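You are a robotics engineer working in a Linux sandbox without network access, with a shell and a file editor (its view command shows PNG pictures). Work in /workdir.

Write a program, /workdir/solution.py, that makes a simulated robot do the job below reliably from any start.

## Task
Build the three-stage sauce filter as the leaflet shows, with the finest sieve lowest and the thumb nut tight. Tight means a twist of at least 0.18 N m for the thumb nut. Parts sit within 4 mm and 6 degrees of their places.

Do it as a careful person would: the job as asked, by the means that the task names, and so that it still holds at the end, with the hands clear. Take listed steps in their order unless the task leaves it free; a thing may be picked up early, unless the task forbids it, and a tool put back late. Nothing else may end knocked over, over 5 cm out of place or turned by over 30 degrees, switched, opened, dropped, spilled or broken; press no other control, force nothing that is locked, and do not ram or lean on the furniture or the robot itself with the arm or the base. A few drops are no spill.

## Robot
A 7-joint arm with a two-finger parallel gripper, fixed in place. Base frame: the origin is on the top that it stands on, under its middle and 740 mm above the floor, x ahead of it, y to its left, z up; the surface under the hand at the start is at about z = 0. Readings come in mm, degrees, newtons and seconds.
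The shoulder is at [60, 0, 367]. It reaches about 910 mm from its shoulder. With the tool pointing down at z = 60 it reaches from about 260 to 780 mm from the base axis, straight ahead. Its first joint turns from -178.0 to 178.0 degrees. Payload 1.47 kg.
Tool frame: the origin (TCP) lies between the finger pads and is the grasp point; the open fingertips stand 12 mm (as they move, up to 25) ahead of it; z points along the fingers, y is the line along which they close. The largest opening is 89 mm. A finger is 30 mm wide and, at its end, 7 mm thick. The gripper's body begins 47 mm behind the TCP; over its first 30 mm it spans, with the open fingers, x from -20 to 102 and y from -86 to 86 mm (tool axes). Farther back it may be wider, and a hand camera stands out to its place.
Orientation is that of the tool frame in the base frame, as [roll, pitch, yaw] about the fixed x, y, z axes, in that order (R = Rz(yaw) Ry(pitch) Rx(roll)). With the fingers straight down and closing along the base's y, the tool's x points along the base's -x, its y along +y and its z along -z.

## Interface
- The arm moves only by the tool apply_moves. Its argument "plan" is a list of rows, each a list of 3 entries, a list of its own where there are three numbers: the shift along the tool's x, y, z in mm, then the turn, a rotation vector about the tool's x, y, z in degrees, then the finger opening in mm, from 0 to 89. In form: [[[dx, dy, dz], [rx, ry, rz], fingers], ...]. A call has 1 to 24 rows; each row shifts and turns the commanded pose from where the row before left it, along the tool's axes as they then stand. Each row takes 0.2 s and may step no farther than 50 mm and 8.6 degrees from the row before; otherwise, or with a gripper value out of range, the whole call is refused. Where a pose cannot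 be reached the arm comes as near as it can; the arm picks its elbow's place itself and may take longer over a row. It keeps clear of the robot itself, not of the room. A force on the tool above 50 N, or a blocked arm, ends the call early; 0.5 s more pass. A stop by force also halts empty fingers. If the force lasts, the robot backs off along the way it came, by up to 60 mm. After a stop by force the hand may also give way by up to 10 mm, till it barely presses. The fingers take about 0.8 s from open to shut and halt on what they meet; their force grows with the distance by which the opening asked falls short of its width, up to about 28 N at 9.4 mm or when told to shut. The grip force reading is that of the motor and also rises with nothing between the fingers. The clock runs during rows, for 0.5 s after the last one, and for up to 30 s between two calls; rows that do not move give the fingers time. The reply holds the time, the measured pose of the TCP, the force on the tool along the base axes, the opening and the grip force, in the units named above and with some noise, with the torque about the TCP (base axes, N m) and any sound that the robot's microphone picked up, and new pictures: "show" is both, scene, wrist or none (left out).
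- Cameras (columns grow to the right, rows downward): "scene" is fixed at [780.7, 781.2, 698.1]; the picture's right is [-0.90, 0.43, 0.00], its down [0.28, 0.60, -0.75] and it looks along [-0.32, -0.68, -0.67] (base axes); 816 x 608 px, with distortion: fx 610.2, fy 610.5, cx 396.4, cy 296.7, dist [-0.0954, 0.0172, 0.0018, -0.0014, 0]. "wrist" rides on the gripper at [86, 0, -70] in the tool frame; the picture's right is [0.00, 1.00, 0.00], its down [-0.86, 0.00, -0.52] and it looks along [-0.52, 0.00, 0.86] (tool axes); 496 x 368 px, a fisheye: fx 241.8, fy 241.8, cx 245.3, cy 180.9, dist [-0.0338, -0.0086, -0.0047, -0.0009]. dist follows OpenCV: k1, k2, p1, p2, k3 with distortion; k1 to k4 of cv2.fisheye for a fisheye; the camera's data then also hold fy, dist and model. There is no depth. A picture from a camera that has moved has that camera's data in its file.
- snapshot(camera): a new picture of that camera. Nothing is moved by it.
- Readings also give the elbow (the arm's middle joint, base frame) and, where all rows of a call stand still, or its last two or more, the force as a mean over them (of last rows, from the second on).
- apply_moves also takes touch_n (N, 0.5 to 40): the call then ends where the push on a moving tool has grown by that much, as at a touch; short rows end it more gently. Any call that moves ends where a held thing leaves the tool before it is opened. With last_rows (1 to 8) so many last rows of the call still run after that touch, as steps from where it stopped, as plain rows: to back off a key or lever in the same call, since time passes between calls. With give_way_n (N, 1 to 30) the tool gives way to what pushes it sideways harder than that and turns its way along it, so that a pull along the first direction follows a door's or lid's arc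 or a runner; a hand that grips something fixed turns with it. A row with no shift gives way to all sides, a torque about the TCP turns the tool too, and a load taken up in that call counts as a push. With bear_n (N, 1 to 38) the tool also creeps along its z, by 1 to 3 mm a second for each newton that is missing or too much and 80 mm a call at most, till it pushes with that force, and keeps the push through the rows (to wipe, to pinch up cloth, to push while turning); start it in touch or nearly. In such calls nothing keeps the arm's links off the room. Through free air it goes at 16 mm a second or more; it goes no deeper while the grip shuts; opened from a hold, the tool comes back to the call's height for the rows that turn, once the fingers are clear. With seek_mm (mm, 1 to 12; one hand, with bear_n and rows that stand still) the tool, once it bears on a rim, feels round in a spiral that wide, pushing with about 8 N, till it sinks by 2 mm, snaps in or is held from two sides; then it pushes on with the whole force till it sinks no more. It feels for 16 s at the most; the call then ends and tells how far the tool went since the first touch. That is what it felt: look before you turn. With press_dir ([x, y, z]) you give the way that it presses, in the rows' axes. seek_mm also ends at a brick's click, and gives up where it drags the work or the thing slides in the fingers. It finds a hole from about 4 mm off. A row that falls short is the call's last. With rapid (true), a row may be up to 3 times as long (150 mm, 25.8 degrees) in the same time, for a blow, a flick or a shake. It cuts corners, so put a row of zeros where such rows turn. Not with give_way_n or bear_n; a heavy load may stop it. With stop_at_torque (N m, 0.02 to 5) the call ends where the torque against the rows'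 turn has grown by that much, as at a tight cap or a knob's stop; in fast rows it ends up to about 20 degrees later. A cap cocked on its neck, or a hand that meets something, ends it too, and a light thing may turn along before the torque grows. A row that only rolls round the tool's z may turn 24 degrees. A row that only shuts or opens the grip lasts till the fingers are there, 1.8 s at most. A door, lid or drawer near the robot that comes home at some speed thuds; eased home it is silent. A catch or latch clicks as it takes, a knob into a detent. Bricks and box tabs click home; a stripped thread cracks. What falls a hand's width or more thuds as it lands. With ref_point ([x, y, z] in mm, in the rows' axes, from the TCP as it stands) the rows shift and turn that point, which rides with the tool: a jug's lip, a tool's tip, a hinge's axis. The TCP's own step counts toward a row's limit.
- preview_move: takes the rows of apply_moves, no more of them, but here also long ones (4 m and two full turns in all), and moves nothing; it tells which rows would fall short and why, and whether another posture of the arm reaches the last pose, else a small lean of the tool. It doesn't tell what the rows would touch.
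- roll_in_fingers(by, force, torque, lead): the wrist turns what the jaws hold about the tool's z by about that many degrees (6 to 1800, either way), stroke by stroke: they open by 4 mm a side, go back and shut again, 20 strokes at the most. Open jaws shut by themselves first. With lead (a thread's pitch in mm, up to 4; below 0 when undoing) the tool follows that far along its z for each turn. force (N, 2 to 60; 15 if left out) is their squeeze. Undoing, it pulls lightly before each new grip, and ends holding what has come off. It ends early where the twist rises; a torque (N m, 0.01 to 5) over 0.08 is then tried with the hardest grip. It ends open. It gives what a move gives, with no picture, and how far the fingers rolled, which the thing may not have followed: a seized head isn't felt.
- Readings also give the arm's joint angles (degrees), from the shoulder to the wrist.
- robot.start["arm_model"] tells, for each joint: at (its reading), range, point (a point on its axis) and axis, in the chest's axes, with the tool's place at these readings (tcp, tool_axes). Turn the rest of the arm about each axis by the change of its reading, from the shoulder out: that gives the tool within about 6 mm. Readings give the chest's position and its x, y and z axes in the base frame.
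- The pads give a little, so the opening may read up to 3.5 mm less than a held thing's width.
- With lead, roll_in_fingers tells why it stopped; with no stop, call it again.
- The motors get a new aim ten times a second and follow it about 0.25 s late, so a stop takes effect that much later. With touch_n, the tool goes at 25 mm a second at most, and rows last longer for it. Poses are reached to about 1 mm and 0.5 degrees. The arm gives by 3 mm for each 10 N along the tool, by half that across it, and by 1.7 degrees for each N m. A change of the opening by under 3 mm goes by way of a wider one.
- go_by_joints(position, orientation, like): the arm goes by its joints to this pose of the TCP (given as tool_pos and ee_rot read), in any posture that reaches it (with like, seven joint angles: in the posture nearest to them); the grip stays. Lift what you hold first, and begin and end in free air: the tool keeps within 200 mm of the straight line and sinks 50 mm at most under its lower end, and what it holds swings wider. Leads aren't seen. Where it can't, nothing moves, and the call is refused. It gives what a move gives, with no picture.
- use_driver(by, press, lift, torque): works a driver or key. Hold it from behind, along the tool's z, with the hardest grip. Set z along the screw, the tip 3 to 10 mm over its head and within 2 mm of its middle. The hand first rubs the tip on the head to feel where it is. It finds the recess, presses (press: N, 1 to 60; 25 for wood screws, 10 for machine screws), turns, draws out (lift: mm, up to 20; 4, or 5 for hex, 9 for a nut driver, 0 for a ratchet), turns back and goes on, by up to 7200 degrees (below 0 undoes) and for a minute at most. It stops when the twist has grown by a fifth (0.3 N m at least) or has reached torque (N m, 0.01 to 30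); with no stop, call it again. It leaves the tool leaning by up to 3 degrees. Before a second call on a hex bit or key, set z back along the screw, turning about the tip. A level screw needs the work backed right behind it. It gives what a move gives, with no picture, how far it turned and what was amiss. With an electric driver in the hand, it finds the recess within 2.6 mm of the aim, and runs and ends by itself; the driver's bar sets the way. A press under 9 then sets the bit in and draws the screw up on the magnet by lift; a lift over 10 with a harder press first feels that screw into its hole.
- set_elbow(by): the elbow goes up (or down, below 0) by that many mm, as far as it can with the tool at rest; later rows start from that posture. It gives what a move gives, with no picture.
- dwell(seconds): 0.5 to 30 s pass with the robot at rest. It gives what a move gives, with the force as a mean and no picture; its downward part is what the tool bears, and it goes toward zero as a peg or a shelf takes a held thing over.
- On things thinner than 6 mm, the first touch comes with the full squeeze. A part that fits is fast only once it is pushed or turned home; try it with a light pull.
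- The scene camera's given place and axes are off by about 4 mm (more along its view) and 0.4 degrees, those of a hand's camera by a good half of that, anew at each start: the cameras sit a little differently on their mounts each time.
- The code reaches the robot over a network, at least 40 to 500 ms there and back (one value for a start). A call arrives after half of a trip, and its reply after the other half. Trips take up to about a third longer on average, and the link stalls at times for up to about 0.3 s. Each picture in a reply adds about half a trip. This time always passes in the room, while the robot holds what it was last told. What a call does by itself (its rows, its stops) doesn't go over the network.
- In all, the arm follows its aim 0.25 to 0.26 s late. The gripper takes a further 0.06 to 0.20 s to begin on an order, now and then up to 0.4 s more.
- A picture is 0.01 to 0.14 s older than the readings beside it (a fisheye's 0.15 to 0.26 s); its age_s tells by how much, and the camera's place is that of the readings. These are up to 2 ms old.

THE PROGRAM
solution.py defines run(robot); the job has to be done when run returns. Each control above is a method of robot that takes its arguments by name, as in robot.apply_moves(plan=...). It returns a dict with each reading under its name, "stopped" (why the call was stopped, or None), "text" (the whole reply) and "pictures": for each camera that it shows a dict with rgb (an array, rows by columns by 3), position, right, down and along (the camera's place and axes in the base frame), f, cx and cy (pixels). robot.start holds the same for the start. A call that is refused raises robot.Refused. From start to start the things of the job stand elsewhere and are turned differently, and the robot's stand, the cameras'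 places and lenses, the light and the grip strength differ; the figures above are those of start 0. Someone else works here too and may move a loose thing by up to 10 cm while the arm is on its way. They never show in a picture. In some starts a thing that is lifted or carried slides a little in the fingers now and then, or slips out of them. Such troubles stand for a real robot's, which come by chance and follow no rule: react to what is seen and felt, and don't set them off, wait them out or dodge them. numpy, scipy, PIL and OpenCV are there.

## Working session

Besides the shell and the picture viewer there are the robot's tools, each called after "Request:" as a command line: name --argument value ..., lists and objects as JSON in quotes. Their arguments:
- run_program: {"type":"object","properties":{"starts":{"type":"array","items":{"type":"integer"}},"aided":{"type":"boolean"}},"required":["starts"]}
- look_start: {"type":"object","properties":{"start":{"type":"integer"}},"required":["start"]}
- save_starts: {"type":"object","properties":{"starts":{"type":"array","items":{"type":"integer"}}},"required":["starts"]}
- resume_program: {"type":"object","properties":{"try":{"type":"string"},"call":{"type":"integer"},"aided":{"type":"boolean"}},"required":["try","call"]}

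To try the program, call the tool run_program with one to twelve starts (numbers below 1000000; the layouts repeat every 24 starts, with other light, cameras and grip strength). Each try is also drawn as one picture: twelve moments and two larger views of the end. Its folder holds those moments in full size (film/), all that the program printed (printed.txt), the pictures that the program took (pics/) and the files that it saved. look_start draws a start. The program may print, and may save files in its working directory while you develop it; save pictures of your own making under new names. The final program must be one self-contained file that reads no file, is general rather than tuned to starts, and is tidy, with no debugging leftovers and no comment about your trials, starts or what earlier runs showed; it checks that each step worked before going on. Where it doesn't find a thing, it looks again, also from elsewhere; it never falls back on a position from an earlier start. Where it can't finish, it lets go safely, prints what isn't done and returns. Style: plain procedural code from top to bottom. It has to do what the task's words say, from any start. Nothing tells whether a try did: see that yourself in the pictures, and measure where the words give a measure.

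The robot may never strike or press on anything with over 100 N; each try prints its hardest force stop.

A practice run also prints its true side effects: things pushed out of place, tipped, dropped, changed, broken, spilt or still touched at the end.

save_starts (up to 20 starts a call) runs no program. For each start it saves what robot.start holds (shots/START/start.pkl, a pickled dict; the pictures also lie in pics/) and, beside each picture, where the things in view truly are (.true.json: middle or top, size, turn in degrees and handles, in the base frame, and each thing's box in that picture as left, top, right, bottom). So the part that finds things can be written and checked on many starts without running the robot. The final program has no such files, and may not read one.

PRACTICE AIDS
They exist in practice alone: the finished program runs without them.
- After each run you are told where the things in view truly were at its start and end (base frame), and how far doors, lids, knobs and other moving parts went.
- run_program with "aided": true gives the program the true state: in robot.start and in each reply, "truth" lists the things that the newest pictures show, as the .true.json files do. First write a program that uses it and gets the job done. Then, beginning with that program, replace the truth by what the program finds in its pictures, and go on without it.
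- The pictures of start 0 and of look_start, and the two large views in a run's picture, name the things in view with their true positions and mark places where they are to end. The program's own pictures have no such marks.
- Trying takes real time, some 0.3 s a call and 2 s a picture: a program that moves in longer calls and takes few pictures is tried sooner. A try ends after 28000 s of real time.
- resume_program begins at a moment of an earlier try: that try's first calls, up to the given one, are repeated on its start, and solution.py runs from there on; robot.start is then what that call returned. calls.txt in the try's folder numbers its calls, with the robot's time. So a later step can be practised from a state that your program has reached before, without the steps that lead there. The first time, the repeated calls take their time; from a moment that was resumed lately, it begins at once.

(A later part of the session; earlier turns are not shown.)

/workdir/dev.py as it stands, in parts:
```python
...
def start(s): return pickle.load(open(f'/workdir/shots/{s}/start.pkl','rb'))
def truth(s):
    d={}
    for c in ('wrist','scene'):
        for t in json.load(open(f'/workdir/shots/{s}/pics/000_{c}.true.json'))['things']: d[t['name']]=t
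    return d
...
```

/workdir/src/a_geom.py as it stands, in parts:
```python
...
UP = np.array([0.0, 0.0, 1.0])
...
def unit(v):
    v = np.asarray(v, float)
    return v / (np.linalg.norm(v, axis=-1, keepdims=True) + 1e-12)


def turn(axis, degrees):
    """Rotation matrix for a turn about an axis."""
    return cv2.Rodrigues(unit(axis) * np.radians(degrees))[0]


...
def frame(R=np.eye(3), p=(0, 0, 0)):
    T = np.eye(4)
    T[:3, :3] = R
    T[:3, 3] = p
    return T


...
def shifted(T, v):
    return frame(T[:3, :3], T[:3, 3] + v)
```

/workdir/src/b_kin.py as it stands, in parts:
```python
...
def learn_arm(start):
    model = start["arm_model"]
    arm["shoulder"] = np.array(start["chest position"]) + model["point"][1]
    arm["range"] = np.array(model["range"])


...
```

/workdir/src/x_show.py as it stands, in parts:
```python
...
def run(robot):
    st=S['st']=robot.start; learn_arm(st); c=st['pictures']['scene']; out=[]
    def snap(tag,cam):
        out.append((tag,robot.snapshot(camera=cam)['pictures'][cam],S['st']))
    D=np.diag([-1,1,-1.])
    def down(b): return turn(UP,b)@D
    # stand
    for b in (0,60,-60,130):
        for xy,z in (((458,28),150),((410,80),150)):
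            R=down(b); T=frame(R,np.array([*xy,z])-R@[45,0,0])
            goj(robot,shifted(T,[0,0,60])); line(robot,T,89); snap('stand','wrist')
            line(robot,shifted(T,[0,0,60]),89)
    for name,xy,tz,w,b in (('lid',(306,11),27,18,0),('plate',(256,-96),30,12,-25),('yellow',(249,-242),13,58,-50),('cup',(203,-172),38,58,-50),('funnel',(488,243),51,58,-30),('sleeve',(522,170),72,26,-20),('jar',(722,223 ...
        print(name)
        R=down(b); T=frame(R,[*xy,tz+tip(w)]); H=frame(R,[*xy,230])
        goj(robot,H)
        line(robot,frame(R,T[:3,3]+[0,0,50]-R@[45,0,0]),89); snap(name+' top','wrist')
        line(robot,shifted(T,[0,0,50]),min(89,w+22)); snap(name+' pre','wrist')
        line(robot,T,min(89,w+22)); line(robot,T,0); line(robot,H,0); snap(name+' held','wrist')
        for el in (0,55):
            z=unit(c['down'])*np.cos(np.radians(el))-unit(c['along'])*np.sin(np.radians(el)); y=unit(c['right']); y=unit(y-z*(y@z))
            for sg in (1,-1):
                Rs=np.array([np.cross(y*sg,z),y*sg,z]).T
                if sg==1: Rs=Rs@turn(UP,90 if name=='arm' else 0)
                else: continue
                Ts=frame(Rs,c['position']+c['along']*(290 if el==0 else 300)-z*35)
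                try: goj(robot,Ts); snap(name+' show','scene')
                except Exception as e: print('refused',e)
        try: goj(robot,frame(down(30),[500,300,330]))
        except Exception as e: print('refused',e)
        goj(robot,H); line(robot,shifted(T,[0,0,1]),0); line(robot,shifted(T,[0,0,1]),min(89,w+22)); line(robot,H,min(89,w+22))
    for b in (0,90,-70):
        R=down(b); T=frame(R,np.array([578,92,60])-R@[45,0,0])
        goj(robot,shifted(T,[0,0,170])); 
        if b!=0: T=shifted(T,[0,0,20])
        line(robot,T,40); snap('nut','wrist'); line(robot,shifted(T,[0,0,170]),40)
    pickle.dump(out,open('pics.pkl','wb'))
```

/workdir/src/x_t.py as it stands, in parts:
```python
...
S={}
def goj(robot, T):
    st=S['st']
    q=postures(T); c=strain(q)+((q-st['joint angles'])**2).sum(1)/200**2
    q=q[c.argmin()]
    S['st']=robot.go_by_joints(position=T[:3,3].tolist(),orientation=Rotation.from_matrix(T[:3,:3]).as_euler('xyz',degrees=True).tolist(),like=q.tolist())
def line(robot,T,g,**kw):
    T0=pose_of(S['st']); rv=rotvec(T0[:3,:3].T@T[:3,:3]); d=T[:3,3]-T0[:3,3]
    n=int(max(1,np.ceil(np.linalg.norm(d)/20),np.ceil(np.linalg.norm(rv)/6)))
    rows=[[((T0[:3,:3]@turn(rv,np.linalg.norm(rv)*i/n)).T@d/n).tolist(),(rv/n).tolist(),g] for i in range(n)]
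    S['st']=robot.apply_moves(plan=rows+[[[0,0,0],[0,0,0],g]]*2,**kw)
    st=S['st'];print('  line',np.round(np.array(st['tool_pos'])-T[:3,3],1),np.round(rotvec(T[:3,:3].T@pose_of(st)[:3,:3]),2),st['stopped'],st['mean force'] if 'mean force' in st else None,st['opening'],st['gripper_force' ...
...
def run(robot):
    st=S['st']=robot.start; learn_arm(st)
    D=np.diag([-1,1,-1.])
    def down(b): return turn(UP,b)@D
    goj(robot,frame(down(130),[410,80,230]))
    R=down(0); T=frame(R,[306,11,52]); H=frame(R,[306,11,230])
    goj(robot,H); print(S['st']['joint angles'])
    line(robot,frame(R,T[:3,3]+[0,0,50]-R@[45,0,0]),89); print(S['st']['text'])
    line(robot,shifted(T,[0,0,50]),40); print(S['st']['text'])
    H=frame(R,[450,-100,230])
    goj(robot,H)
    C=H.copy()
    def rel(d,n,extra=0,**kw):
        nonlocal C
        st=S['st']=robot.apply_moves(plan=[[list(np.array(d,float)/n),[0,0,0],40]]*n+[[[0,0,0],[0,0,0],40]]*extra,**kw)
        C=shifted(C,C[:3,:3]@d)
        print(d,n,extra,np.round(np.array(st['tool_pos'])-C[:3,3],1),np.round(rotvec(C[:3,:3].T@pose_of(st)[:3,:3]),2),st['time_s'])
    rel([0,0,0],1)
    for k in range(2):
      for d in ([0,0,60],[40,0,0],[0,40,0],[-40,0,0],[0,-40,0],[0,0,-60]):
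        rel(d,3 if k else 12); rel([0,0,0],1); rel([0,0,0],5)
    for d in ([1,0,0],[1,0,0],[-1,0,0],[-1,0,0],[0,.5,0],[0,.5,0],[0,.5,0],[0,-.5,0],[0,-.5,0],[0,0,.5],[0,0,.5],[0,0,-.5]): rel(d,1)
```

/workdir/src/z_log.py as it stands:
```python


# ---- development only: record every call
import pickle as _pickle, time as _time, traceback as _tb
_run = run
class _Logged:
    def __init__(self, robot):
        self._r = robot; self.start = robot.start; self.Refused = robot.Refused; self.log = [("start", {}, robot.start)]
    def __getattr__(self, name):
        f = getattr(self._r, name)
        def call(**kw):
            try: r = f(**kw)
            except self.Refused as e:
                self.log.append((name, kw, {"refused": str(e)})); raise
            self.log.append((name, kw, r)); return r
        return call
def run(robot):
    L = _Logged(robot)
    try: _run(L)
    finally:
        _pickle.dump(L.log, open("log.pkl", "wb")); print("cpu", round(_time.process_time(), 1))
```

Request:
run_program --starts '[21]'

```text
start 21: the program ran to its end; ended at 76 s after 54 calls; force stops 0; side effects: none; picture: runs/008_start21/film.png
truly, at the start (base frame, mm): sieve stand middle [424.0, 65.0, 65.0], turned -137.0 degrees; catch jar middle [722.0, 223.0, 32.0], turned -143.0 degrees; long sleeve middle [522.0, 170.0, 51.0], turned 57.0 degrees; ring arm middle [649.0, 265.0, 23.0], turned 135.0 degrees; steel funnel middle [488.0, 243.0, 38.0], turned -135.0 degrees; fine blue sieve middle [200.0, 81.0, 13.0], turned 60.0 degrees; medium yellow sieve middle [249.0, -242.0, 14.0], turned 179.0 degrees; coarse red sieve middle [202.0, -39.0, 23.0], turned -135.0 degrees; feed cup middle [203.0, -172.0, 32.0], turned -135.0 degrees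; splash plate middle [256.0, -96.0, 26.0], turned -65.0 degrees; feed cup lid middle [306.0, 11.0, 24.0], turned -90.0 degrees; thumb nut middle [578.0, 92.0, 15.0], turned 108.0 degrees; funnel board middle [587.0, 264.0, 23.0], turned -135.0 degrees
truly, at the end (base frame, mm): sieve stand middle [424.0, 65.0, 65.0], turned -137.0 degrees; catch jar middle [722.0, 223.0, 32.0], turned -143.0 degrees; long sleeve middle [522.0, 170.0, 51.0], turned 57.0 degrees; ring arm middle [649.0, 265.0, 23.0], turned 135.0 degrees; steel funnel middle [488.0, 243.0, 38.0], turned -135.0 degrees; fine blue sieve middle [200.0, 81.0, 13.0], turned 60.0 degrees; medium yellow sieve middle [249.0, -242.0, 14.0], turned 179.0 degrees; coarse red sieve middle [202.0, -39.0, 23.0], turned -135.0 degrees; feed cup middle [203.0, -172.0, 32.0], turned -135.0 degrees; splash plate middle [256.0, -96.0, 26.0], turned -65.0 degrees; feed cup lid middle [306.0, 11.0, 24.0], turned -90.0 degrees; thumb nut middle [578.0, 92.0, 15.0], turned 108.0 degrees; filter leaflet middle [593.0, -112.0, 133.0], turned -140.0 degrees; sieve board middle [240.0, -78.0, 5.0], turned -135.0 degrees; funnel board middle [587.0, 264.0, 23.0], turned -135.0 degrees
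0 [-0.1  0.2  0.8] [-0.1  0.  -0. ] 17.4
[0, 0, 0] 5 0 [-0.1  0.3  0.8] [-0.1  0.  -0. ] 19.0
[40, 0, 0] 12 0 [ 0.2 -0.3 -1.3] [-0.1  0.  -0. ] 22.0
[0, 0, 0] 1 0 [ 0.1 -0.3 -1.1] [-0.1  0.  -0. ] 22.8
[0, 0, 0] 5 0 [ 0.1 -0.3 -1.1] [-0.1  0.  -0. ] 24.4
[0, 40, 0] 12 0 [0.1 0.6 0.3] [-0.  0. -0.] 27.3
[0, 0, 0] 1 0 [0.  0.3 0.3] [-0.1  0.  -0. ] 28.1
[0, 0, 0] 5 0 [0.  0.3 0.3] [-0.1  0.  -0. ] 29.7
[-40, 0, 0] 12 0 [-0.5 -0.1 -0.3] [-0.1  0.  -0. ] 32.7
[0, 0, 0] 1 0 [-0.7 -0.3 -0.2] [-0.1  0.  -0. ] 33.5
[0, 0, 0] 5 0 [-0.7 -0.3 -0.3] [-0.1  0.  -0. ] 35.0
[0, -40, 0] 12 0 [ 0.1 -0.2 -1.7] [-0.1  0.  -0. ] 38.0
[0, 0, 0] 1 0 [ 0.   0.1 -1.7] [-0.1  0.  -0. ] 38.8
[0, 0, 0] 5 0 [ 0.1  0.1 -1.7] [-0.1  0.  -0. ] 40.4
[0, 0, -60] 12 0 [ 1.3 -0.2  0.1] [-0.  0. -0.] 43.4
[0, 0, 0] 1 0 [ 1.3 -0.1 -0.1] [-0.1  0.  -0. ] 44.1
[0, 0, 0] 5 0 [ 1.3 -0.2 -0.1] [-0.1  0.  -0. ] 45.7
[0, 0, 60] 3 0 [ 0.3  0.9 -1.3] [-0.1  0.1  0. ] 46.9
[0, 0, 0] 1 0 [ 0.3  1.1 -1. ] [-0.1  0.  -0. ] 47.7
[0, 0, 0] 5 0 [ 0.3  1.1 -1. ] [-0.1  0.  -0. ] 49.2
[40, 0, 0] 3 0 [ 0.2  0.6 -0.1] [-0.  0. -0.] 50.4
[0, 0, 0] 1 0 [ 0.1  0.6 -0.2] [-0.1  0.  -0. ] 51.2
[0, 0, 0] 5 0 [ 0.2  0.6 -0.2] [-0.1  0.  -0. ] 52.8
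[0, 40, 0] 3 0 [ 0.8 -0.2 -0.2] [-0.  0. -0.] 54.0
[0, 0, 0] 1 0 [ 0.8 -0.4 -0.5] [-0.1  0.  -0. ] 54.7
[0, 0, 0] 5 0 [ 0.8 -0.4 -0.5] [-0.1  0.  -0. ] 56.3
[-40, 0, 0] 3 0 [ 1.2 -0.5  0.3] [-0.1  0.1  0. ] 57.5
[0, 0, 0] 1 0 [ 0.8 -0.5  0. ] [-0.1  0.  -0. ] 58.3
[0, 0, 0] 5 0 [ 0.9 -0.5  0. ] [-0.1  0.  -0. ] 59.8
[0, -40, 0] 3 0 [ 1.2 -1.7  0. ] [-0.1  0.  -0. ] 61.0
[0, 0, 0] 1 0 [ 1.2 -1.3  0. ] [-0.1  0.  -0. ] 61.8
[0, 0, 0] 5 0 [ 1.2 -1.3  0. ] [-0.1  0.  -0. ] 63.4
[0, 0, -60] 3 0 [0.6 0.  0.2] [-0.  0. -0.] 64.6
[0, 0, 0] 1 0 [ 0.7 -0.1  0. ] [-0.1  0.  -0. ] 65.3
[0, 0, 0] 5 0 [ 0.7 -0.1 -0.1] [-0.1  0.  -0. ] 66.9
[1, 0, 0] 1 0 [-0.1 -0.6 -1.3] [-0.1  0.1  0. ] 67.7
[1, 0, 0] 1 0 [-0.8 -0.1  0.2] [-0.1  0.  -0. ] 68.5
[-1, 0, 0] 1 0 [-0.5  0.6  0. ] [-0.1  0.  -0. ] 69.3
[-1, 0, 0] 1 0 [-0.4  0.2  0. ] [-0.1  0.  -0. ] 70.0
[0, 0.5, 0] 1 0 [-0.3  0.9 -0.3] [-0.1  0.  -0. ] 70.8
[0, 0.5, 0] 1 0 [ 0.8 -0.1  0. ] [-0.  0. -0.] 71.6
[0, 0.5, 0] 1 0 [ 0.6 -0.5 -0.1] [-0.1  0.  -0. ] 72.4
[0, -0.5, 0] 1 0 [ 0.7  0.  -0.1] [-0.1  0.  -0. ] 73.2
[0, -0.5, 0] 1 0 [ 0.3 -0.5 -0.3] [-0.1  0.  -0. ] 73.9
[0, 0, 0.5] 1 0 [ 0.4 -0.4 -0.6] [-0.1  0.  -0. ] 74.7
[0, 0, 0.5] 1 0 [ 0.7  0.4 -0.2] [-0.1  0.  -0. ] 75.5
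[0, 0, -0.5] 1 0 [ 0.6 -0.3  0.4] [-0.1  0.  -0. ] 76.3
cpu 0.7
```

```bash
cd /workdir; cat runs/008_start21/printed.txt | grep -v chest | head -30 | cut -c1-330
```

```text
[-38.5, -52.1, 43.6, 165.7, 37.7, 62.9, 152.7]
  line [0.  0.1 0.9] [-0.1  0.4  0. ] None [0.23, 0.15, -0.19] 88.8 0.1
time_s: 9.7
tool_pos: [351.0, 11.1, 102.9]
ee_rot: [179.9, -0.4, -180.0]
contact_force: [0.0, 0.0, -0.7]
mean force: [0.23, 0.15, -0.19]
moment: [0.03, 0.02, 0.01]
opening: 88.8
gripper_force: 0.1
joint angles: [-86.1, -8.5, 95.5, 163.7, 29.0, 18.0, 161.7]
elbow: [107.0, 49.3, 656.0]
joints allow a turn about the tool's z of: [0.0, -350.0]
  line [29.3  0.5  0.6] [-0.1 -0.2  0.1] None None 40.8 0.1
time_s: 11.5
tool_pos: [335.3, 11.5, 102.6]
ee_rot: [179.9, 0.2, 179.9]
contact_force: [0.1, 0.6, 0.3]
moment: [-0.01, -0.01, 0.03]
opening: 40.8
gripper_force: 0.1
joint angles: [-69.6, -8.6, 80.5, 166.9, 31.2, 16.7, 160.9]
elbow: [96.7, 52.1, 659.1]
out of reach, approached as far as the arm can: row 2 (row 2: the arm would meet the robot's body; short by 16.0 mm and 0.0 degrees)
joints allow a turn about the tool's z of: [0.0, 0.0]
[0, 0, 0] 1 0 [-0.1 -0.4  0.1] [-0.1  0.  -0. ] 13.7
[0, 0, 60] 12 0 [-0.2  0.5  0.7] [-0.1  0.1  0. ] 16.7
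[0, 0, 0] 1 0 [-0.1  0.2  0.8] [-0.1  0.  -0. ] 17.4
[0, 0, 0] 5 0 [-0.1  0.3  0.8] [-0.1  0.  -0. ] 19.0
[40, 0, 0] 12 0 [ 0.2 -0.3 -1.3] [-0.1  0.  -0. ] 22.0
```

```bash
cd /workdir
python3 - <<'EOF'
from dev import *
tab={}
for s in range(24):
    t=truth(s); c=np.array(t['sieve stand']['centre'][:2])
    a=np.mean([t[n]['centre'][:2] for n in ('catch jar','ring arm','steel funnel','long sleeve')],0)
    b=np.mean([t[n]['centre'][:2] for n in ('fine blue sieve','medium yellow sieve','coarse red sieve','feed cup','splash plate','feed cup lid')],0)
    tab[s]=[start(s)['tool_pos'][:2],a.round().tolist(),c.tolist(),b.round().tolist()]
s=open('/workdir/src/x_show.py').read()
s=s.replace("def down(b): return turn(UP,b)@D","def down(b): return turn(UP,b+180)@D").replace('def run(robot):','def show(robot):')
s=s.replace("for b in (0,60,-60,130):","for b in (0,80,-80):").replace("(((458,28),150),((410,80),150))","(((458,28),150),)").replace("    pickle.dump(out,open('pics.pkl','wb'))\n","")
s=s.replace("out.append((tag,robot.snapshot(camera=cam)['pictures'][cam],S['st']))","out.append((tag,robot.snapshot(camera=cam)['pictures'][cam],S['st'])); pickle.dump(out,open('pics.pkl','wb'))")
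s=s.replace("            line(robot,shifted(T,[0,0,60]),89)\n","")
s=s.replace("goj(robot,shifted(T,[0,0,60])); line(robot,T,89); snap('stand','wrist')","goj(robot,shifted(T,[0,0,10])); snap('stand','wrist')")
s=s.replace("for sg in (1,-1):","for sg in (1,):").replace("Rs=Rs@turn(UP,90 if name=='arm' else 0)","Rs=Rs@turn(UP,90 if name in ('arm',) else 180)")
s=s.replace("        goj(robot,H); line(robot,shifted(T,[0,0,1]),0)","        line(robot,frame(R,[400,H[1,3]/2,260]),0); line(robot,H,0); line(robot,shifted(T,[0,0,1]),0)")
s=s.replace("        goj(robot,H)\n        line(robot,frame(R,T[:3,3]+[0,0,50]","        line(robot,H,89)\n        line(robot,frame(R,T[:3,3]+[0,0,50]")
s=s.replace("snap(name+' held','wrist')\n","snap(name+' held','wrist'); line(robot,frame(down(30),[500,300,330]),0)\n")
s=s.replace("(('lid',(306,11),27,18,0),('plate',(256,-96),30,12,-25),('yellow',(249,-242),13,58,-50),('cup',(203,-172),38,58,-50),('funnel',(488,243),51,58,-30),('sleeve',(522,170),72,26,-20),('jar',(722,223),40,54,20),('arm',(612,228),19,26,45))","parts")
s=s.replace("def show(robot):","def show(robot,parts):").replace("for b in (0,80,-80):","for b in ((0,80,-80) if len(parts)==2 else ()):").replace("for b in (0,90,-70):","for b in ((0,90,-70) if len(parts)==2 else ()):")
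s=s.replace("S['st']=robot.apply_moves(plan=rows+[[[0,0,0],[0,0,0],g]]*2,**kw)","rows=rows+[[[0,0,0],[0,0,0],g]]*1\n    for k in range(0,len(rows),24): S['st']=robot.apply_moves(plan=rows[k:k+24],**kw)").replace("np.linalg.norm(d)/20","np.linalg.norm(d)/35")
s+='''
TAB=%r
def run(robot):
    st=S['st']=robot.start; learn_arm(st)
    key=min(TAB,key=lambda k:np.hypot(*(np.array(TAB[k][0])-st['tool_pos'][:2])))
    print('layout',key,st['tool_pos'],st['pictures']['scene']['f'])
    if key==21:
        P=[('lid',(306,11),27,18,0),('plate',(256,-96),30,12,-25),('yellow',(249,-242),13,58,-50),('cup',(203,-172),38,58,-50),('funnel',(488,243),51,58,-30),('sleeve',(522,170),72,26,-20),('jar',(722,223),40,54,20),('arm',(612,228),19,26,45)]
        return show(robot,P)
    _,a,c,b=[np.array([*v,0]) for v in TAB[key]]
    u=unit(a-b); n=np.cross(UP,u)
    if n@(c-[60,0,0])>0: n=-n
    pts=[a,c,b]
    if np.linalg.norm(a-st['tool_pos'])>np.linalg.norm(b-st['tool_pos']): pts=pts[::-1]
    for p in pts:
        r=p-[60,0,0]; p=[60,0,0]+unit(r)*np.clip(np.linalg.norm(r),300,620)
        R=np.array([-n,np.cross(-UP,-n),-UP]).T
        goj(robot,frame(R,p+[0,0,290]))
        robot.apply_moves(plan=[[[0,0,0],[0,0,0],89]],show='both')
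'''%tab
open('/workdir/src/x_t.py','w').write(s)
EOF
sed -i "s/for b in ((0,80,-80) if len(parts)==2 else ()):/for b in (0,80,-80):/; s/for b in ((0,90,-70) if len(parts)==2 else ()):/for b in (0,90,-70):/" src/x_t.py
cat src/a_geom.py src/b_kin.py src/x_t.py src/z_log.py > solution.py; python3 -m py_compile solution.py
```

```text
(no output)
```

Request:
run_program --starts '[21,0,1,4,6,8,10,11,13,14,16,19]'

```text
start 21: the program ran to its end; ended at 242 s after 168 calls; force stops 0; side effects: none; picture: runs/009_start21/film.png
truly, at the start (base frame, mm): sieve stand middle [424.0, 65.0, 65.0], turned -137.0 degrees; catch jar middle [722.0, 223.0, 32.0], turned -143.0 degrees; long sleeve middle [522.0, 170.0, 51.0], turned 57.0 degrees; ring arm middle [649.0, 265.0, 23.0], turned 135.0 degrees; steel funnel middle [488.0, 243.0, 38.0], turned -135.0 degrees; fine blue sieve middle [200.0, 81.0, 13.0], turned 60.0 degrees; medium yellow sieve middle [249.0, -242.0, 14.0], turned 179.0 degrees; coarse red sieve middle [202.0, -39.0, 23.0], turned -135.0 degrees; feed cup middle [203.0, -172.0, 32.0], turned -135.0 degrees; splash plate middle [256.0, -96.0, 26.0], turned -65.0 degrees; feed cup lid middle [306.0, 11.0, 24.0], turned -90.0 degrees; thumb nut middle [578.0, 92.0, 15.0], turned 108.0 degrees; funnel board middle [587.0, 264.0, 23.0], turned -135.0 degrees
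truly, at the end (base frame, mm): sieve stand middle [424.0, 65.0, 65.0], turned -137.0 degrees; catch jar middle [723.0, 223.0, 32.0], turned -143.0 degrees; long sleeve middle [517.0, 167.0, 51.0], turned 55.0 degrees; ring arm middle [651.0, 264.0, 23.0], turned 135.0 degrees; steel funnel middle [489.0, 243.0, 38.0], turned -134.0 degrees; fine blue sieve middle [200.0, 81.0, 13.0], turned 60.0 degrees; medium yellow sieve middle [248.0, -240.0, 14.0], turned 179.0 degrees; coarse red sieve middle [201.0, -38.0, 23.0], turned -135.0 degrees; feed cup middle [202.0, -172.0, 32.0], turned -135.0 degrees; splash plate middle [256.0, -92.0, 26.0], turned -66.0 degrees; feed cup lid middle [304.0, 13.0, 24.0], turned -91.0 degrees; thumb nut middle [578.0, 92.0, 15.0], turned 108.0 degrees; funnel board middle [587.0, 264.0, 23.0], turned -135.0 degrees; filter leaflet middle [593.0, -112.0, 133.0], turned -140.0 degrees
-0.1  0.2] None None 48.6 0.1
  line [-0.6 -2.1  1. ] [-0.2  0.1 -0.1] None None 48.6 0.0
  line [ 0.4  1.  -0.2] [ 0.1  0.1 -0.1] None None 26.6 27.9
  line [-0.3  0.2 -0.5] [ 0. -0. -0.] None None 26.0 27.3
  line [ 2.3  1.1 -0.1] [0.  0.  0.4] None None 26.0 27.7
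refused it found no way there; nothing moved
  line [-0.5  0.  -2.4] [ 0.2 -0.1  0. ] None None 26.0 27.9
  line [4.1 3.3 3.8] [ 0.   0.1 -0.2] None None 26.0 27.9
  line [-3.6 -3.3 -1.9] [-0.1 -0.   0.4] None None 26.0 28.1
  line [ 0.2  0.5 -0.4] [-0.1  0.  -0.1] None None 47.9 0.1
  line [ 0.4  0.4 -2.6] [ 0.1 -0.2 -0.1] None None 47.9 0.1
jar
  line [-2.  -2.1  0.5] [-0.1 -0.   0.1] None None 88.4 0.1
  line [0.9 1.2 3.5] [-0.1  0.1  0.1] None None 88.4 0.0
  line [ 0.6  1.  -0.8] [ 0.2 -0.2 -0.4] None None 75.5 0.0
  line [-1.7 -0.6  0.2] [-0.1  0.2  0.2] None None 75.5 0.1
  line [ 0.7  0.5 -0.4] [ 0.2 -0.2  0.1] None None 53.5 27.6
  line [-0.5  2.3 -2. ] [-0.2  0.1  0.1] None None 53.5 27.6
  line [ 1.5 -2.1 -0.1] [-0.1 -0.1 -0.2] None None 53.5 27.9
refused it found no way there; nothing moved
  line [-2.5  0.5 -2.4] [-0.  0. -0.] None None 53.5 27.6
  line [ 2.5 -2.6  2.4] [-0.  0. -0.] None None 53.5 27.9
  line [-0.9 -0.2  0.1] [-0.  0. -0.] None None 53.5 27.8
  line [ 0.8  0.  -0.8] [-0.  -0.1 -0. ] None None 76.3 0.0
  line [-0.5  1.9  0.1] [-0.1  0.2  0. ] None None 76.3 0.1
arm
  line [ 0.8 -0.6 -0.8] [ 0.2  0.2 -0. ] None None 88.6 0.1
  line [-2.4 -2.5  0.5] [ 0.  -0.4  0.1] None None 88.6 0.1
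  line [0.5 0.4 0.3] [-0.3  0.1  0. ] None None 48.0 0.1
  line [0.4 0.8 0.7] [0.1 0.1 0.1] None None 48.0 0.1
  line [0.4 0.9 0.8] [ 0.1  0.1 -0.3] None None 25.7 27.8
  line [1.3 0.3 2. ] [-0.   0.1  0.2] None None 25.7 28.2
  line [-1.8  1.  -2. ] [-0.2 -0.1 -0. ] None None 25.7 28.0
refused it found no way there; nothing moved
  line [ 0.8  0.3 -1.3] [-0.1 -0.3 -0. ] None None 25.7 27.5
  line [-3.9 -0.8  1.7] [ 0.2  0.1 -0.1] None None 25.7 27.7
  line [ 3.6 -0.3  1.5] [-0.2  0.1  0. ] None None 25.7 27.8
  line [0.4 0.7 0.5] [-0.2  0.1  0. ] None None 47.9 0.0
  line [-1.8  1.4  0.5] [ 0.1  0.1 -0. ] None None 47.9 0.1
  line [-0.7 -0.5 -1.9] [-0.1 -0.1 -0.1] None None 39.7 0.2
  line [-2.2  1.8  2.5] [ 0.   0.2 -0. ] None None 39.7 0.1
  line [ 2.1 -0.2  2. ] [-0.1  0.  -0. ] None None 39.7 0.1
  line [-2.9 -2.  -1.6] [-0.1  0.  -0. ] None None 39.7 0.0
  line [ 0.4 -0.9 -1.9] [ 0.  -0.  -0.1] None None 39.7 0.0
  line [-1.8  0.7  2.7] [ 0.  -0.  -0.1] None None 39.7 0.2
cpu 2.0

start 0: the program ran to its end; ended at 11 s after 6 calls; force stops 0; side effects: none; picture: runs/009_start0/film.png
truly, at the start (base frame, mm): sieve stand middle [501.0, 168.0, 65.0], turned -134.0 degrees; catch jar middle [685.0, 431.0, 42.0], turned -136.0 degrees; long sleeve middle [484.0, 361.0, 41.0], turned -40.0 degrees; ring arm middle [717.0, 325.0, 23.0], turned 134.0 degrees; steel funnel middle [556.0, 306.0, 38.0], turned -136.0 degrees; fine blue sieve middle [272.0, 2.0, 23.0], turned -44.0 degrees; medium yellow sieve middle [375.0, 67.0, 23.0], turned 87.0 degrees; coarse red sieve middle [255.0, 144.0, 13.0], turned -54.0 degrees; feed cup middle [336.0, -162.0, 22.0], turned -62.0 degrees; splash plate middle [262.0, -108.0, 26.0], turned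 -107.0 degrees; feed cup lid middle [474.0, 12.0, 20.0], turned 65.0 degrees; thumb nut middle [588.0, 230.0, 22.0], turned -20.0 degrees; funnel board middle [655.0, 326.0, 23.0], turned -136.0 degrees; sieve board middle [311.0, -7.0, 5.0], turned -135.0 degrees
truly, at the end (base frame, mm): sieve stand middle [501.0, 168.0, 65.0], turned -134.0 degrees; catch jar middle [685.0, 431.0, 42.0], turned -136.0 degrees; long sleeve middle [484.0, 361.0, 41.0], turned -40.0 degrees; ring arm middle [717.0, 325.0, 23.0], turned 134.0 degrees; steel funnel middle [556.0, 306.0, 38.0], turned -136.0 degrees; fine blue sieve middle [272.0, 2.0, 23.0], turned -44.0 degrees; medium yellow sieve middle [375.0, 67.0, 23.0], turned 87.0 degrees; coarse red sieve middle [255.0, 144.0, 13.0], turned -54.0 degrees; feed cup middle [336.0, -162.0, 22.0], turned -62.0 degrees; splash plate middle [262.0, -108.0, 26.0], turned -107.0 degrees; feed cup lid middle [474.0, 12.0, 20.0], turned 65.0 degrees; thumb nut middle [588.0, 230.0, 22.0], turned -20.0 degrees; sieve board middle [311.0, -7.0, 5.0], turned -135.0 degrees; filter leaflet middle [708.0, -20.0, 133.0], turned -133.0 degrees
layout 0 [338.3, 327.7, 250.2] 610.2
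cpu 1.0

start 1: the program ran to its end; ended at 10 s after 6 calls; force stops 0; side effects: none; picture: runs/009_start1/film.png
truly, at the start (base frame, mm): sieve stand middle [513.0, 182.0, 65.0], turned -136.0 degrees; catch jar middle [803.0, 289.0, 32.0], turned 82.0 degrees; long sleeve middle [650.0, 410.0, 51.0], turned -135.0 degrees; ring arm middle [747.0, 369.0, 23.0], turned 135.0 degrees; steel funnel middle [595.0, 280.0, 36.0], turned 178.0 degrees; fine blue sieve middle [298.0, 69.0, 23.0], turned -44.0 degrees; medium yellow sieve middle [378.0, 134.0, 23.0], turned -136.0 degrees; coarse red sieve middle [357.0, -141.0, 13.0], turned 14.0 degrees; feed cup middle [296.0, -81.0, 32.0], turned 37.0 degrees; splash plate middle [397.0, -42.0, 26.0], turned 23.0 degrees; feed cup lid middle [472.0, 29.0, 24.0], turned 89.0 degrees; thumb nut middle [696.0, 256.0, 22.0], turned -89.0 degrees; sieve board middle [349.0, 30.0, 5.0], turned -136.0 degrees; filter leaflet middle [718.0, -17.0, 133.0], turned -131.0 degrees
truly, at the end (base frame, mm): sieve stand middle [513.0, 182.0, 65.0], turned -136.0 degrees; catch jar middle [803.0, 289.0, 32.0], turned 82.0 degrees; long sleeve middle [650.0, 410.0, 51.0], turned -135.0 degrees; ring arm middle [747.0, 369.0, 23.0], turned 135.0 degrees; steel funnel middle [595.0, 280.0, 36.0], turned 178.0 degrees; fine blue sieve middle [298.0, 69.0, 23.0], turned -44.0 degrees; medium yellow sieve middle [378.0, 134.0, 23.0], turned -136.0 degrees; coarse red sieve middle [357.0, -141.0, 13.0], turned 14.0 degrees; feed cup middle [296.0, -81.0, 32.0], turned 37.0 degrees; splash plate middle [397.0, -42.0, 26.0], turned 23.0 degrees; feed cup lid middle [472.0, 29.0, 24.0], turned 89.0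 degrees; thumb nut middle [696.0, 256.0, 22.0], turned -89.0 degrees; funnel board middle [686.0, 368.0, 23.0], turned -135.0 degrees; filter leaflet middle [718.0, -17.0, 133.0], turned -131.0 degrees
layout 1 [402.0, -211.1, 298.1] 758.2
cpu 0.5

start 4: the program ran to its end; ended at 11 s after 6 calls; force stops 0; side effects: none; picture: runs/009_start4/film.png
truly, at the start (base frame, mm): sieve stand middle [266.0, -349.0, 65.0], turned -90.0 degrees; catch jar middle [187.0, -2.0, 42.0], turned -88.0 degrees; long sleeve middle [158.0, -293.0, 13.0], turned 178.0 degrees; ring arm middle [375.0, -48.0, 19.0], turned 117.0 degrees; steel funnel middle [194.0, -182.0, 38.0], turned -88.0 degrees; fine blue sieve middle [170.0, -678.0, 23.0], turned -90.0 degrees; medium yellow sieve middle [170.0, -492.0, 23.0], turned -90.0 degrees; coarse red sieve middle [148.0, -581.0, 23.0], turned -70.0 degrees; feed cup middle [303.0, -614.0, 32.0], turned 150.0 degrees; splash plate middle [360.0, -707.0, 16.0], turned -42.0 degrees; feed cup lid middle [300.0, -487.0, 24.0], turned 52.0 degrees; thumb nut middle [324.0, -183.0, 22.0], turned 41.0 degrees; sieve board middle [225.0, -585.0, 5.0], turned -90.0 degrees; filter leaflet middle [501.0, -352.0, 133.0], turned -87.0 degrees; funnel board middle [246.0, -94.0, 23.0], turned -88.0 degrees
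truly, at the end (base frame, mm): sieve stand middle [266.0, -349.0, 65.0], turned -90.0 degrees; catch jar middle [187.0, -2.0, 42.0], turned -88.0 degrees; long sleeve middle [158.0, -293.0, 13.0], turned 178.0 degrees; ring arm middle [375.0, -48.0, 19.0], turned 117.0 degrees; steel funnel middle [194.0, -182.0, 38.0], turned -88.0 degrees; fine blue sieve middle [170.0, -678.0, 23.0], turned -90.0 degrees; medium yellow sieve middle [170.0, -492.0, 23.0], turned -90.0 degrees; coarse red sieve middle [148.0, -581.0, 23.0], turned -70.0 degrees; feed cup middle [303.0, -614.0, 32.0], turned 150.0 degrees; splash plate middle [360.0, -707.0, 16.0], turned -42.0 degrees; feed cup lid middle [300.0, -487.0, 24.0], turned 52.0 degrees; thumb nut middle [324.0, -183.0, 22.0], turned 41.0 degrees; sieve board middle [225.0, -585.0, 5.0], turned -90.0 degrees; filter leaflet middle [501.0, -352.0, 133.0], turned -87.0 degrees
layout 4 [168.0, -356.0, 282.2] 685.4
cpu 0.6

start 6: the program ran to its end; ended at 12 s after 6 calls; force stops 0; side effects: none; picture: runs/009_start6/film.png
truly, at the start (base frame, mm): sieve stand middle [536.0, 202.0, 65.0], turned -140.0 degrees; catch jar middle [714.0, 474.0, 42.0], turned -135.0 degrees; long sleeve middle [704.0, 222.0, 41.0], turned 116.0 degrees; ring arm middle [747.0, 369.0, 23.0], turned 135.0 degrees; steel funnel middle [587.0, 347.0, 38.0], turned -135.0 degrees; fine blue sieve middle [240.0, -31.0, 23.0], turned -123.0 degrees; medium yellow sieve middle [307.0, 94.0, 23.0], turned 130.0 degrees; coarse red sieve middle [389.0, -141.0, 13.0], turned -9.0 degrees; feed cup middle [319.0, -83.0, 32.0], turned -123.0 degrees; splash plate middle [422.0, -19.0, 26.0], turned 29.0 degrees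; feed cup lid middle [421.0, 72.0, 24.0], turned -123.0 degrees; thumb nut middle [506.0, 59.0, 15.0], turned 4.0 degrees; sieve board middle [337.0, 16.0, 5.0], turned -123.0 degrees
truly, at the end (base frame, mm): sieve stand middle [536.0, 202.0, 65.0], turned -140.0 degrees; catch jar middle [714.0, 474.0, 42.0], turned -135.0 degrees; long sleeve middle [704.0, 222.0, 41.0], turned 116.0 degrees; ring arm middle [747.0, 369.0, 23.0], turned 135.0 degrees; steel funnel middle [587.0, 347.0, 38.0], turned -135.0 degrees; fine blue sieve middle [240.0, -31.0, 23.0], turned -123.0 degrees; medium yellow sieve middle [307.0, 94.0, 23.0], turned 130.0 degrees; coarse red sieve middle [389.0, -141.0, 13.0], turned -9.0 degrees; feed cup middle [319.0, -83.0, 32.0], turned -123.0 degrees; splash plate middle [422.0, -19.0, 26.0], turned 29.0 degrees; feed cup lid middle [421.0, 72.0, 24.0], turned -123.0 degrees; thumb nut middle [506.0, 59.0, 15.0], turned 4.0 degrees; funnel board middle [686.0, 368.0, 23.0], turned -135.0 degrees; filter leaflet middle [682.0, -16.0, 133.0], turned -140.0 degrees
layout 6 [213.7, 320.2, 307.0] 758.2
cpu 1.1

start 8: the program ran to its end; ended at 11 s after 6 calls; force stops 0; side effects: none; picture: runs/009_start8/film.png
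truly, at the start (base frame, mm): sieve stand middle [484.0, 238.0, 65.0], turned -132.0 degrees; catch jar middle [679.0, 509.0, 42.0], turned -135.0 degrees; long sleeve middle [580.0, 321.0, 51.0], turned 70.0 degrees; ring arm middle [798.0, 345.0, 18.0], turned 73.0 degrees; steel funnel middle [551.0, 382.0, 38.0], turned -135.0 degrees; fine blue sieve middle [371.0, -74.0, 13.0], turned -59.0 degrees; medium yellow sieve middle [338.0, 168.0, 23.0], turned -135.0 degrees; coarse red sieve middle [265.0, 86.0, 23.0], turned 36.0 degrees; feed cup middle [274.0, -30.0, 32.0], turned -135.0 degrees; splash plate middle [360.0, 53.0, 26.0], turned 90.0 degrees; feed cup lid middle [427.0, 113.0, 24.0], turned 77.0 degrees; thumb nut middle [649.0, 223.0, 17.0], turned 55.0 degrees; filter leaflet middle [645.0, 29.0, 133.0], turned -132.0 degrees; sieve board middle [311.0, 64.0, 5.0], turned -135.0 degrees
truly, at the end (base frame, mm): sieve stand middle [484.0, 238.0, 65.0], turned -132.0 degrees; catch jar middle [679.0, 509.0, 42.0], turned -135.0 degrees; long sleeve middle [580.0, 321.0, 51.0], turned 70.0 degrees; ring arm middle [798.0, 345.0, 18.0], turned 73.0 degrees; steel funnel middle [551.0, 382.0, 38.0], turned -135.0 degrees; fine blue sieve middle [371.0, -74.0, 13.0], turned -59.0 degrees; medium yellow sieve middle [338.0, 168.0, 23.0], turned -135.0 degrees; coarse red sieve middle [265.0, 86.0, 23.0], turned 36.0 degrees; feed cup middle [274.0, -30.0, 32.0], turned -135.0 degrees; splash plate middle [360.0, 53.0, 26.0], turned 90.0 degrees; feed cup lid middle [427.0, 113.0, 24.0], turned 77.0 degrees; thumb nut middle [639.0, 239.0, 15.0], turned 24.0 degrees; funnel board middle [650.0, 403.0, 23.0], turned -135.0 degrees; filter leaflet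 middle [674.0, 116.0, 133.0], turned -138.0 degrees
layout 8 [527.9, -81.3, 258.8] 714.2
cpu 0.9

start 10: the program ran to its end; ended at 10 s after 6 calls; force stops 0; side effects: none; picture: runs/009_start10/film.png
truly, at the start (base frame, mm): sieve stand middle [483.0, -147.0, 65.0], turned -45.0 degrees; catch jar middle [199.0, 70.0, 42.0], turned -47.0 degrees; long sleeve middle [428.0, -107.0, 24.0], turned 41.0 degrees; ring arm middle [300.0, 149.0, 23.0], turned 40.0 degrees; steel funnel middle [378.0, 63.0, 36.0], turned -42.0 degrees; fine blue sieve middle [670.0, -430.0, 23.0], turned -45.0 degrees; medium yellow sieve middle [539.0, -299.0, 23.0], turned -45.0 degrees; coarse red sieve middle [604.0, -364.0, 23.0], turned -45.0 degrees; feed cup middle [785.0, -310.0, 28.0], turned 1.0 degrees; splash plate middle [698.0, -261.0, 26.0], turned 83.0 degrees; feed cup lid middle [628.0, -168.0, 21.0], turned 20.0 degrees; thumb nut middle [466.0, -27.0, 15.0], turned -135.0 degrees; filter leaflet middle [700.0, 28.0, 133.0], turned -44.0 degrees; funnel board middle [304.0, 37.0, 23.0], turned -47.0 degrees
truly, at the end (base frame, mm): sieve stand middle [483.0, -147.0, 65.0], turned -45.0 degrees; catch jar middle [199.0, 70.0, 42.0], turned -47.0 degrees; long sleeve middle [428.0, -107.0, 24.0], turned 41.0 degrees; ring arm middle [300.0, 149.0, 23.0], turned 40.0 degrees; steel funnel middle [378.0, 63.0, 36.0], turned -42.0 degrees; fine blue sieve middle [670.0, -430.0, 23.0], turned -45.0 degrees; medium yellow sieve middle [539.0, -299.0, 23.0], turned -45.0 degrees; coarse red sieve middle [604.0, -364.0, 23.0], turned -45.0 degrees; feed cup middle [785.0, -310.0, 28.0], turned 1.0 degrees; splash plate middle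 [698.0, -261.0, 26.0], turned 83.0 degrees; feed cup lid middle [628.0, -168.0, 21.0], turned 20.0 degrees; thumb nut middle [466.0, -27.0, 15.0], turned -135.0 degrees; sieve board middle [643.0, -325.0, 5.0], turned -45.0 degrees; filter leaflet middle [700.0, 28.0, 133.0], turned -44.0 degrees
layout 10 [461.9, -22.9, 285.5] 677.3
cpu 0.9

start 11: the program ran to its end; ended at 11 s after 6 calls; force stops 0; side effects: none; picture: runs/009_start11/film.png
truly, at the start (base frame, mm): sieve stand middle [490.0, 225.0, 65.0], turned -135.0 degrees; catch jar middle [679.0, 509.0, 42.0], turned -135.0 degrees; long sleeve middle [524.0, 244.0, 26.0], turned 151.0 degrees; ring arm middle [712.0, 404.0, 23.0], turned 135.0 degrees; steel funnel middle [551.0, 382.0, 38.0], turned -135.0 degrees; fine blue sieve middle [223.0, 52.0, 23.0], turned -136.0 degrees; medium yellow sieve middle [257.0, 206.0, 13.0], turned -86.0 degrees; coarse red sieve middle [290.0, 117.0, 23.0], turned -136.0 degrees; feed cup middle [328.0, -22.0, 32.0], turned 7.0 degrees; splash plate middle [427.0, 46.0, 26.0], turned -174.0 degrees; feed cup lid middle [388.0, 150.0, 24.0], turned -77.0 degrees; thumb nut middle [631.0, 232.0, 12.0], turned 48.0 degrees; filter leaflet middle [659.0, 11.0, 133.0], turned -131.0 degrees; sieve board middle [328.0, 77.0, 5.0], turned -136.0 degrees
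truly, at the end (base frame, mm): sieve stand middle [490.0, 225.0, 65.0], turned -135.0 degrees; catch jar middle [679.0, 509.0, 42.0], turned -135.0 degrees; long sleeve middle [524.0, 244.0, 26.0], turned 151.0 degrees; ring arm middle [712.0, 404.0, 23.0], turned 135.0 degrees; steel funnel middle [551.0, 382.0, 38.0], turned -135.0 degrees; fine blue sieve middle [223.0, 52.0, 23.0], turned -136.0 degrees; medium yellow sieve middle [257.0, 206.0, 13.0], turned -86.0 degrees; coarse red sieve middle [290.0, 117.0, 23.0], turned -136.0 degrees; feed cup middle [328.0, -22.0, 32.0], turned 7.0 degrees; splash plate middle [427.0, 46.0, 26.0], turned -174.0 degrees; feed cup lid middle [388.0, 150.0, 24.0], turned -77.0 degrees; thumb nut middle [631.0, 232.0, 12.0], turned 48.0 degrees; funnel board middle [650.0, 403.0, 23.0], turned -135.0 degrees; filter leaflet middle [659.0, 11.0, 133.0], turned -131.0 degrees
layout 11 [513.9, -93.7, 246.3] 758.2
cpu 0.7

start 13: the program ran to its end; ended at 15 s after 6 calls; force stops 0; side effects: none; picture: runs/009_start13/film.png
truly, at the start (base frame, mm): sieve stand middle [499.0, -132.0, 65.0], turned 137.0 degrees; catch jar middle [201.0, 56.0, 42.0], turned -42.0 degrees; long sleeve middle [409.0, -131.0, 24.0], turned -132.0 degrees; ring arm middle [271.0, 191.0, 23.0], turned -166.0 degrees; steel funnel middle [336.0, -64.0, 38.0], turned -42.0 degrees; fine blue sieve middle [706.0, -257.0, 23.0], turned -40.0 degrees; medium yellow sieve middle [539.0, -299.0, 23.0], turned -45.0 degrees; coarse red sieve middle [720.0, -361.0, 23.0], turned -37.0 degrees; feed cup middle [807.0, -294.0, 22.0], turned 167.0 degrees; splash plate middle [493.0, -374.0, 16.0], turned 49.0 degrees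; feed cup lid middle [624.0, -187.0, 24.0], turned 66.0 degrees; thumb nut middle [423.0, 45.0, 22.0], turned 65.0 degrees; sieve board middle [643.0, -325.0, 5.0], turned -45.0 degrees; funnel board middle [308.0, 34.0, 23.0], turned -42.0 degrees
truly, at the end (base frame, mm): sieve stand middle [499.0, -132.0, 65.0], turned 137.0 degrees; catch jar middle [201.0, 56.0, 42.0], turned -42.0 degrees; long sleeve middle [409.0, -131.0, 24.0], turned -132.0 degrees; ring arm middle [271.0, 191.0, 23.0], turned -166.0 degrees; steel funnel middle [336.0, -64.0, 38.0], turned -42.0 degrees; fine blue sieve middle [706.0, -257.0, 23.0], turned -40.0 degrees; medium yellow sieve middle [539.0, -299.0, 23.0], turned -45.0 degrees; coarse red sieve middle [720.0, -361.0, 23.0], turned -37.0 degrees; feed cup middle [807.0, -294.0, 22.0], turned 167.0 degrees; splash plate middle [493.0, -374.0, 16.0], turned 49.0 degrees; feed cup lid middle [624.0, -187.0, 24.0], turned 66.0 degrees; thumb nut middle [423.0, 45.0, 22.0], turned 65.0 degrees; funnel board middle [308.0, 34.0, 23.0], turned -42.0 degrees; filter leaflet middle [697.0, 30.0, 133.0], turned -40.0 degrees
layout 13 [392.7, -284.5, 319.4] 660.7
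cpu 0.5

start 14: the program ran to its end; ended at 12 s after 6 calls; force stops 0; side effects: none; picture: runs/009_start14/film.png
truly, at the start (base frame, mm): sieve stand middle [502.0, 131.0, 65.0], turned -124.0 degrees; catch jar middle [716.0, 237.0, 38.0], turned 5.0 degrees; long sleeve middle [615.0, 375.0, 51.0], turned -135.0 degrees; ring arm middle [799.0, 299.0, 20.0], turned 59.0 degrees; steel funnel middle [551.0, 311.0, 38.0], turned -135.0 degrees; fine blue sieve middle [252.0, -86.0, 23.0], turned -29.0 degrees; medium yellow sieve middle [457.0, -12.0, 19.0], turned -152.0 degrees; coarse red sieve middle [272.0, 32.0, 23.0], turned -135.0 degrees; feed cup middle [364.0, -134.0, 22.0], turned -150.0 degrees; splash plate middle [371.0, 50.0, 26.0], turned 62.0 degrees; feed cup lid middle [246.0, 129.0, 14.0], turned 18.0 degrees; thumb nut middle [607.0, 199.0, 22.0], turned -37.0 degrees; funnel board middle [650.0, 333.0, 23.0], turned -135.0 degrees
truly, at the end (base frame, mm): sieve stand middle [502.0, 131.0, 65.0], turned -124.0 degrees; catch jar middle [716.0, 237.0, 38.0], turned 5.0 degrees; long sleeve middle [615.0, 375.0, 51.0], turned -135.0 degrees; ring arm middle [799.0, 299.0, 20.0], turned 59.0 degrees; steel funnel middle [551.0, 311.0, 38.0], turned -135.0 degrees; fine blue sieve middle [252.0, -86.0, 23.0], turned -29.0 degrees; medium yellow sieve middle [457.0, -12.0, 19.0], turned -152.0 degrees; coarse red sieve middle [272.0, 32.0, 23.0], turned -135.0 degrees; feed cup middle [364.0, -134.0, 22.0], turned -150.0 degrees; splash plate middle [371.0, 50.0, 26.0], turned 62.0 degrees; feed cup lid middle [246.0, 129.0, 14.0], turned 18.0 degrees; thumb nut middle [607.0, 199.0, 22.0], turned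 -37.0 degrees; sieve board middle [311.0, -7.0, 5.0], turned -135.0 degrees; filter leaflet middle [706.0, -4.0, 133.0], turned -133.0 degrees
layout 14 [433.3, 312.1, 344.3] 758.2
cpu 0.9

start 16: the program ran to its end; ended at 11 s after 6 calls; force stops 0; side effects: none; picture: runs/009_start16/film.png
truly, at the start (base frame, mm): sieve stand middle [404.0, 70.0, 65.0], turned -136.0 degrees; catch jar middle [602.0, 368.0, 42.0], turned -134.0 degrees; long sleeve middle [481.0, 89.0, 24.0], turned 134.0 degrees; ring arm middle [724.0, 257.0, 20.0], turned 165.0 degrees; steel funnel middle [476.0, 239.0, 38.0], turned -134.0 degrees; fine blue sieve middle [316.0, -203.0, 13.0], turned -137.0 degrees; medium yellow sieve middle [267.0, 27.0, 23.0], turned -135.0 degrees; coarse red sieve middle [191.0, -41.0, 23.0], turned -107.0 degrees; feed cup middle [201.0, -201.0, 32.0], turned 133.0 degrees; splash plate middle [260.0, -144.0, 26.0], turned 155.0 degrees; feed cup lid middle [347.0, -66.0, 24.0], turned -59.0 degrees; thumb nut middle [566.0, 90.0, 12.0], turned 147.0 degrees; filter leaflet middle [597.0, -97.0, 133.0], turned -134.0 degrees; sieve board middle [240.0, -78.0, 5.0], turned -135.0 degrees
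truly, at the end (base frame, mm): sieve stand middle [404.0, 70.0, 65.0], turned -136.0 degrees; catch jar middle [602.0, 368.0, 42.0], turned -134.0 degrees; long sleeve middle [481.0, 89.0, 24.0], turned 134.0 degrees; ring arm middle [724.0, 257.0, 20.0], turned 165.0 degrees; steel funnel middle [476.0, 239.0, 38.0], turned -134.0 degrees; fine blue sieve middle [316.0, -203.0, 13.0], turned -137.0 degrees; medium yellow sieve middle [267.0, 27.0, 23.0], turned -135.0 degrees; coarse red sieve middle [191.0, -41.0, 23.0], turned -107.0 degrees; feed cup middle [201.0, -201.0, 32.0], turned 133.0 degrees; splash plate middle [260.0, -144.0, 26.0], turned 155.0 degrees; feed cup lid middle [347.0, -66.0, 24.0], turned -59.0 degrees; thumb nut middle [566.0, 90.0, 12.0], turned 147.0 degrees; funnel board middle [575.0, 262.0, 23.0], turned -134.0 degrees; filter leaflet middle [597.0, -97.0, 133.0], turned -134.0 degrees
layout 16 [421.3, -173.7, 348.0] 731.9
cpu 0.9

start 19: the program ran to its end; ended at 12 s after 6 calls; force stops 0; side effects: none; picture: runs/009_start19/film.png
truly, at the start (base frame, mm): sieve stand middle [463.0, 92.0, 65.0], turned -136.0 degrees; catch jar middle [643.0, 403.0, 42.0], turned -135.0 degrees; long sleeve middle [635.0, 197.0, 51.0], turned -134.0 degrees; ring arm middle [677.0, 298.0, 23.0], turned 135.0 degrees; steel funnel middle [732.0, 221.0, 26.0], turned -23.0 degrees; fine blue sieve middle [173.0, -81.0, 23.0], turned -140.0 degrees; medium yellow sieve middle [278.0, 57.0, 23.0], turned -80.0 degrees; coarse red sieve middle [285.0, -67.0, 23.0], turned 177.0 degrees; feed cup middle [234.0, -154.0, 32.0], turned -140.0 degrees; splash plate middle [282.0, -225.0, 16.0], turned 97.0 degrees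; feed cup lid middle [376.0, -34.0, 24.0], turned -140.0 degrees; thumb nut middle [561.0, 134.0, 15.0], turned 56.0 degrees; funnel board middle [615.0, 297.0, 23.0], turned -135.0 degrees
truly, at the end (base frame, mm): sieve stand middle [463.0, 92.0, 65.0], turned -136.0 degrees; catch jar middle [643.0, 403.0, 42.0], turned -135.0 degrees; long sleeve middle [635.0, 197.0, 51.0], turned -134.0 degrees; ring arm middle [677.0, 298.0, 23.0], turned 135.0 degrees; steel funnel middle [732.0, 221.0, 26.0], turned -23.0 degrees; fine blue sieve middle [173.0, -81.0, 23.0], turned -140.0 degrees; medium yellow sieve middle [278.0, 57.0, 23.0], turned -80.0 degrees; coarse red sieve middle [285.0, -67.0, 23.0], turned 177.0 degrees; feed cup middle [234.0, -154.0, 32.0], turned -140.0 degrees; splash plate middle [282.0, -225.0, 16.0], turned 97.0 degrees; feed cup lid middle [376.0, -34.0, 24.0], turned -140.0 degrees; thumb nut middle [561.0, 134.0, 15.0], turned 56.0 degrees; sieve board middle [279.0, -63.0, 5.0], turned -140.0 degrees; filter leaflet middle [628.0, -95.0, 133.0], turned -131.0 degrees
layout 19 [332.5, 347.0, 273.7] 576.0
cpu 0.6
```

```bash
cd /workdir; ls -ld --time-style=full-iso runs/*/film.png | awk '{print $7,$9}'
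```

```text
00:00:00.000000000 runs/004_start15/film.png
00:00:00.000000000 runs/005_start19/film.png
00:00:00.000000000 runs/006_start0/film.png
00:00:00.000000000 runs/007_start21/film.png
00:00:00.000000000 runs/008_start21/film.png
00:00:00.000000000 runs/009_start0/film.png
00:00:00.000000000 runs/009_start1/film.png
00:00:00.000000000 runs/009_start10/film.png
00:00:00.000000000 runs/009_start11/film.png
00:00:00.000000000 runs/009_start13/film.png
00:00:00.000000000 runs/009_start14/film.png
00:00:00.000000000 runs/009_start16/film.png
00:00:00.000000000 runs/009_start19/film.png
00:00:00.000000000 runs/009_start21/film.png
00:00:00.000000000 runs/009_start4/film.png
00:00:00.000000000 runs/009_start6/film.png
00:00:00.000000000 runs/009_start8/film.png
```

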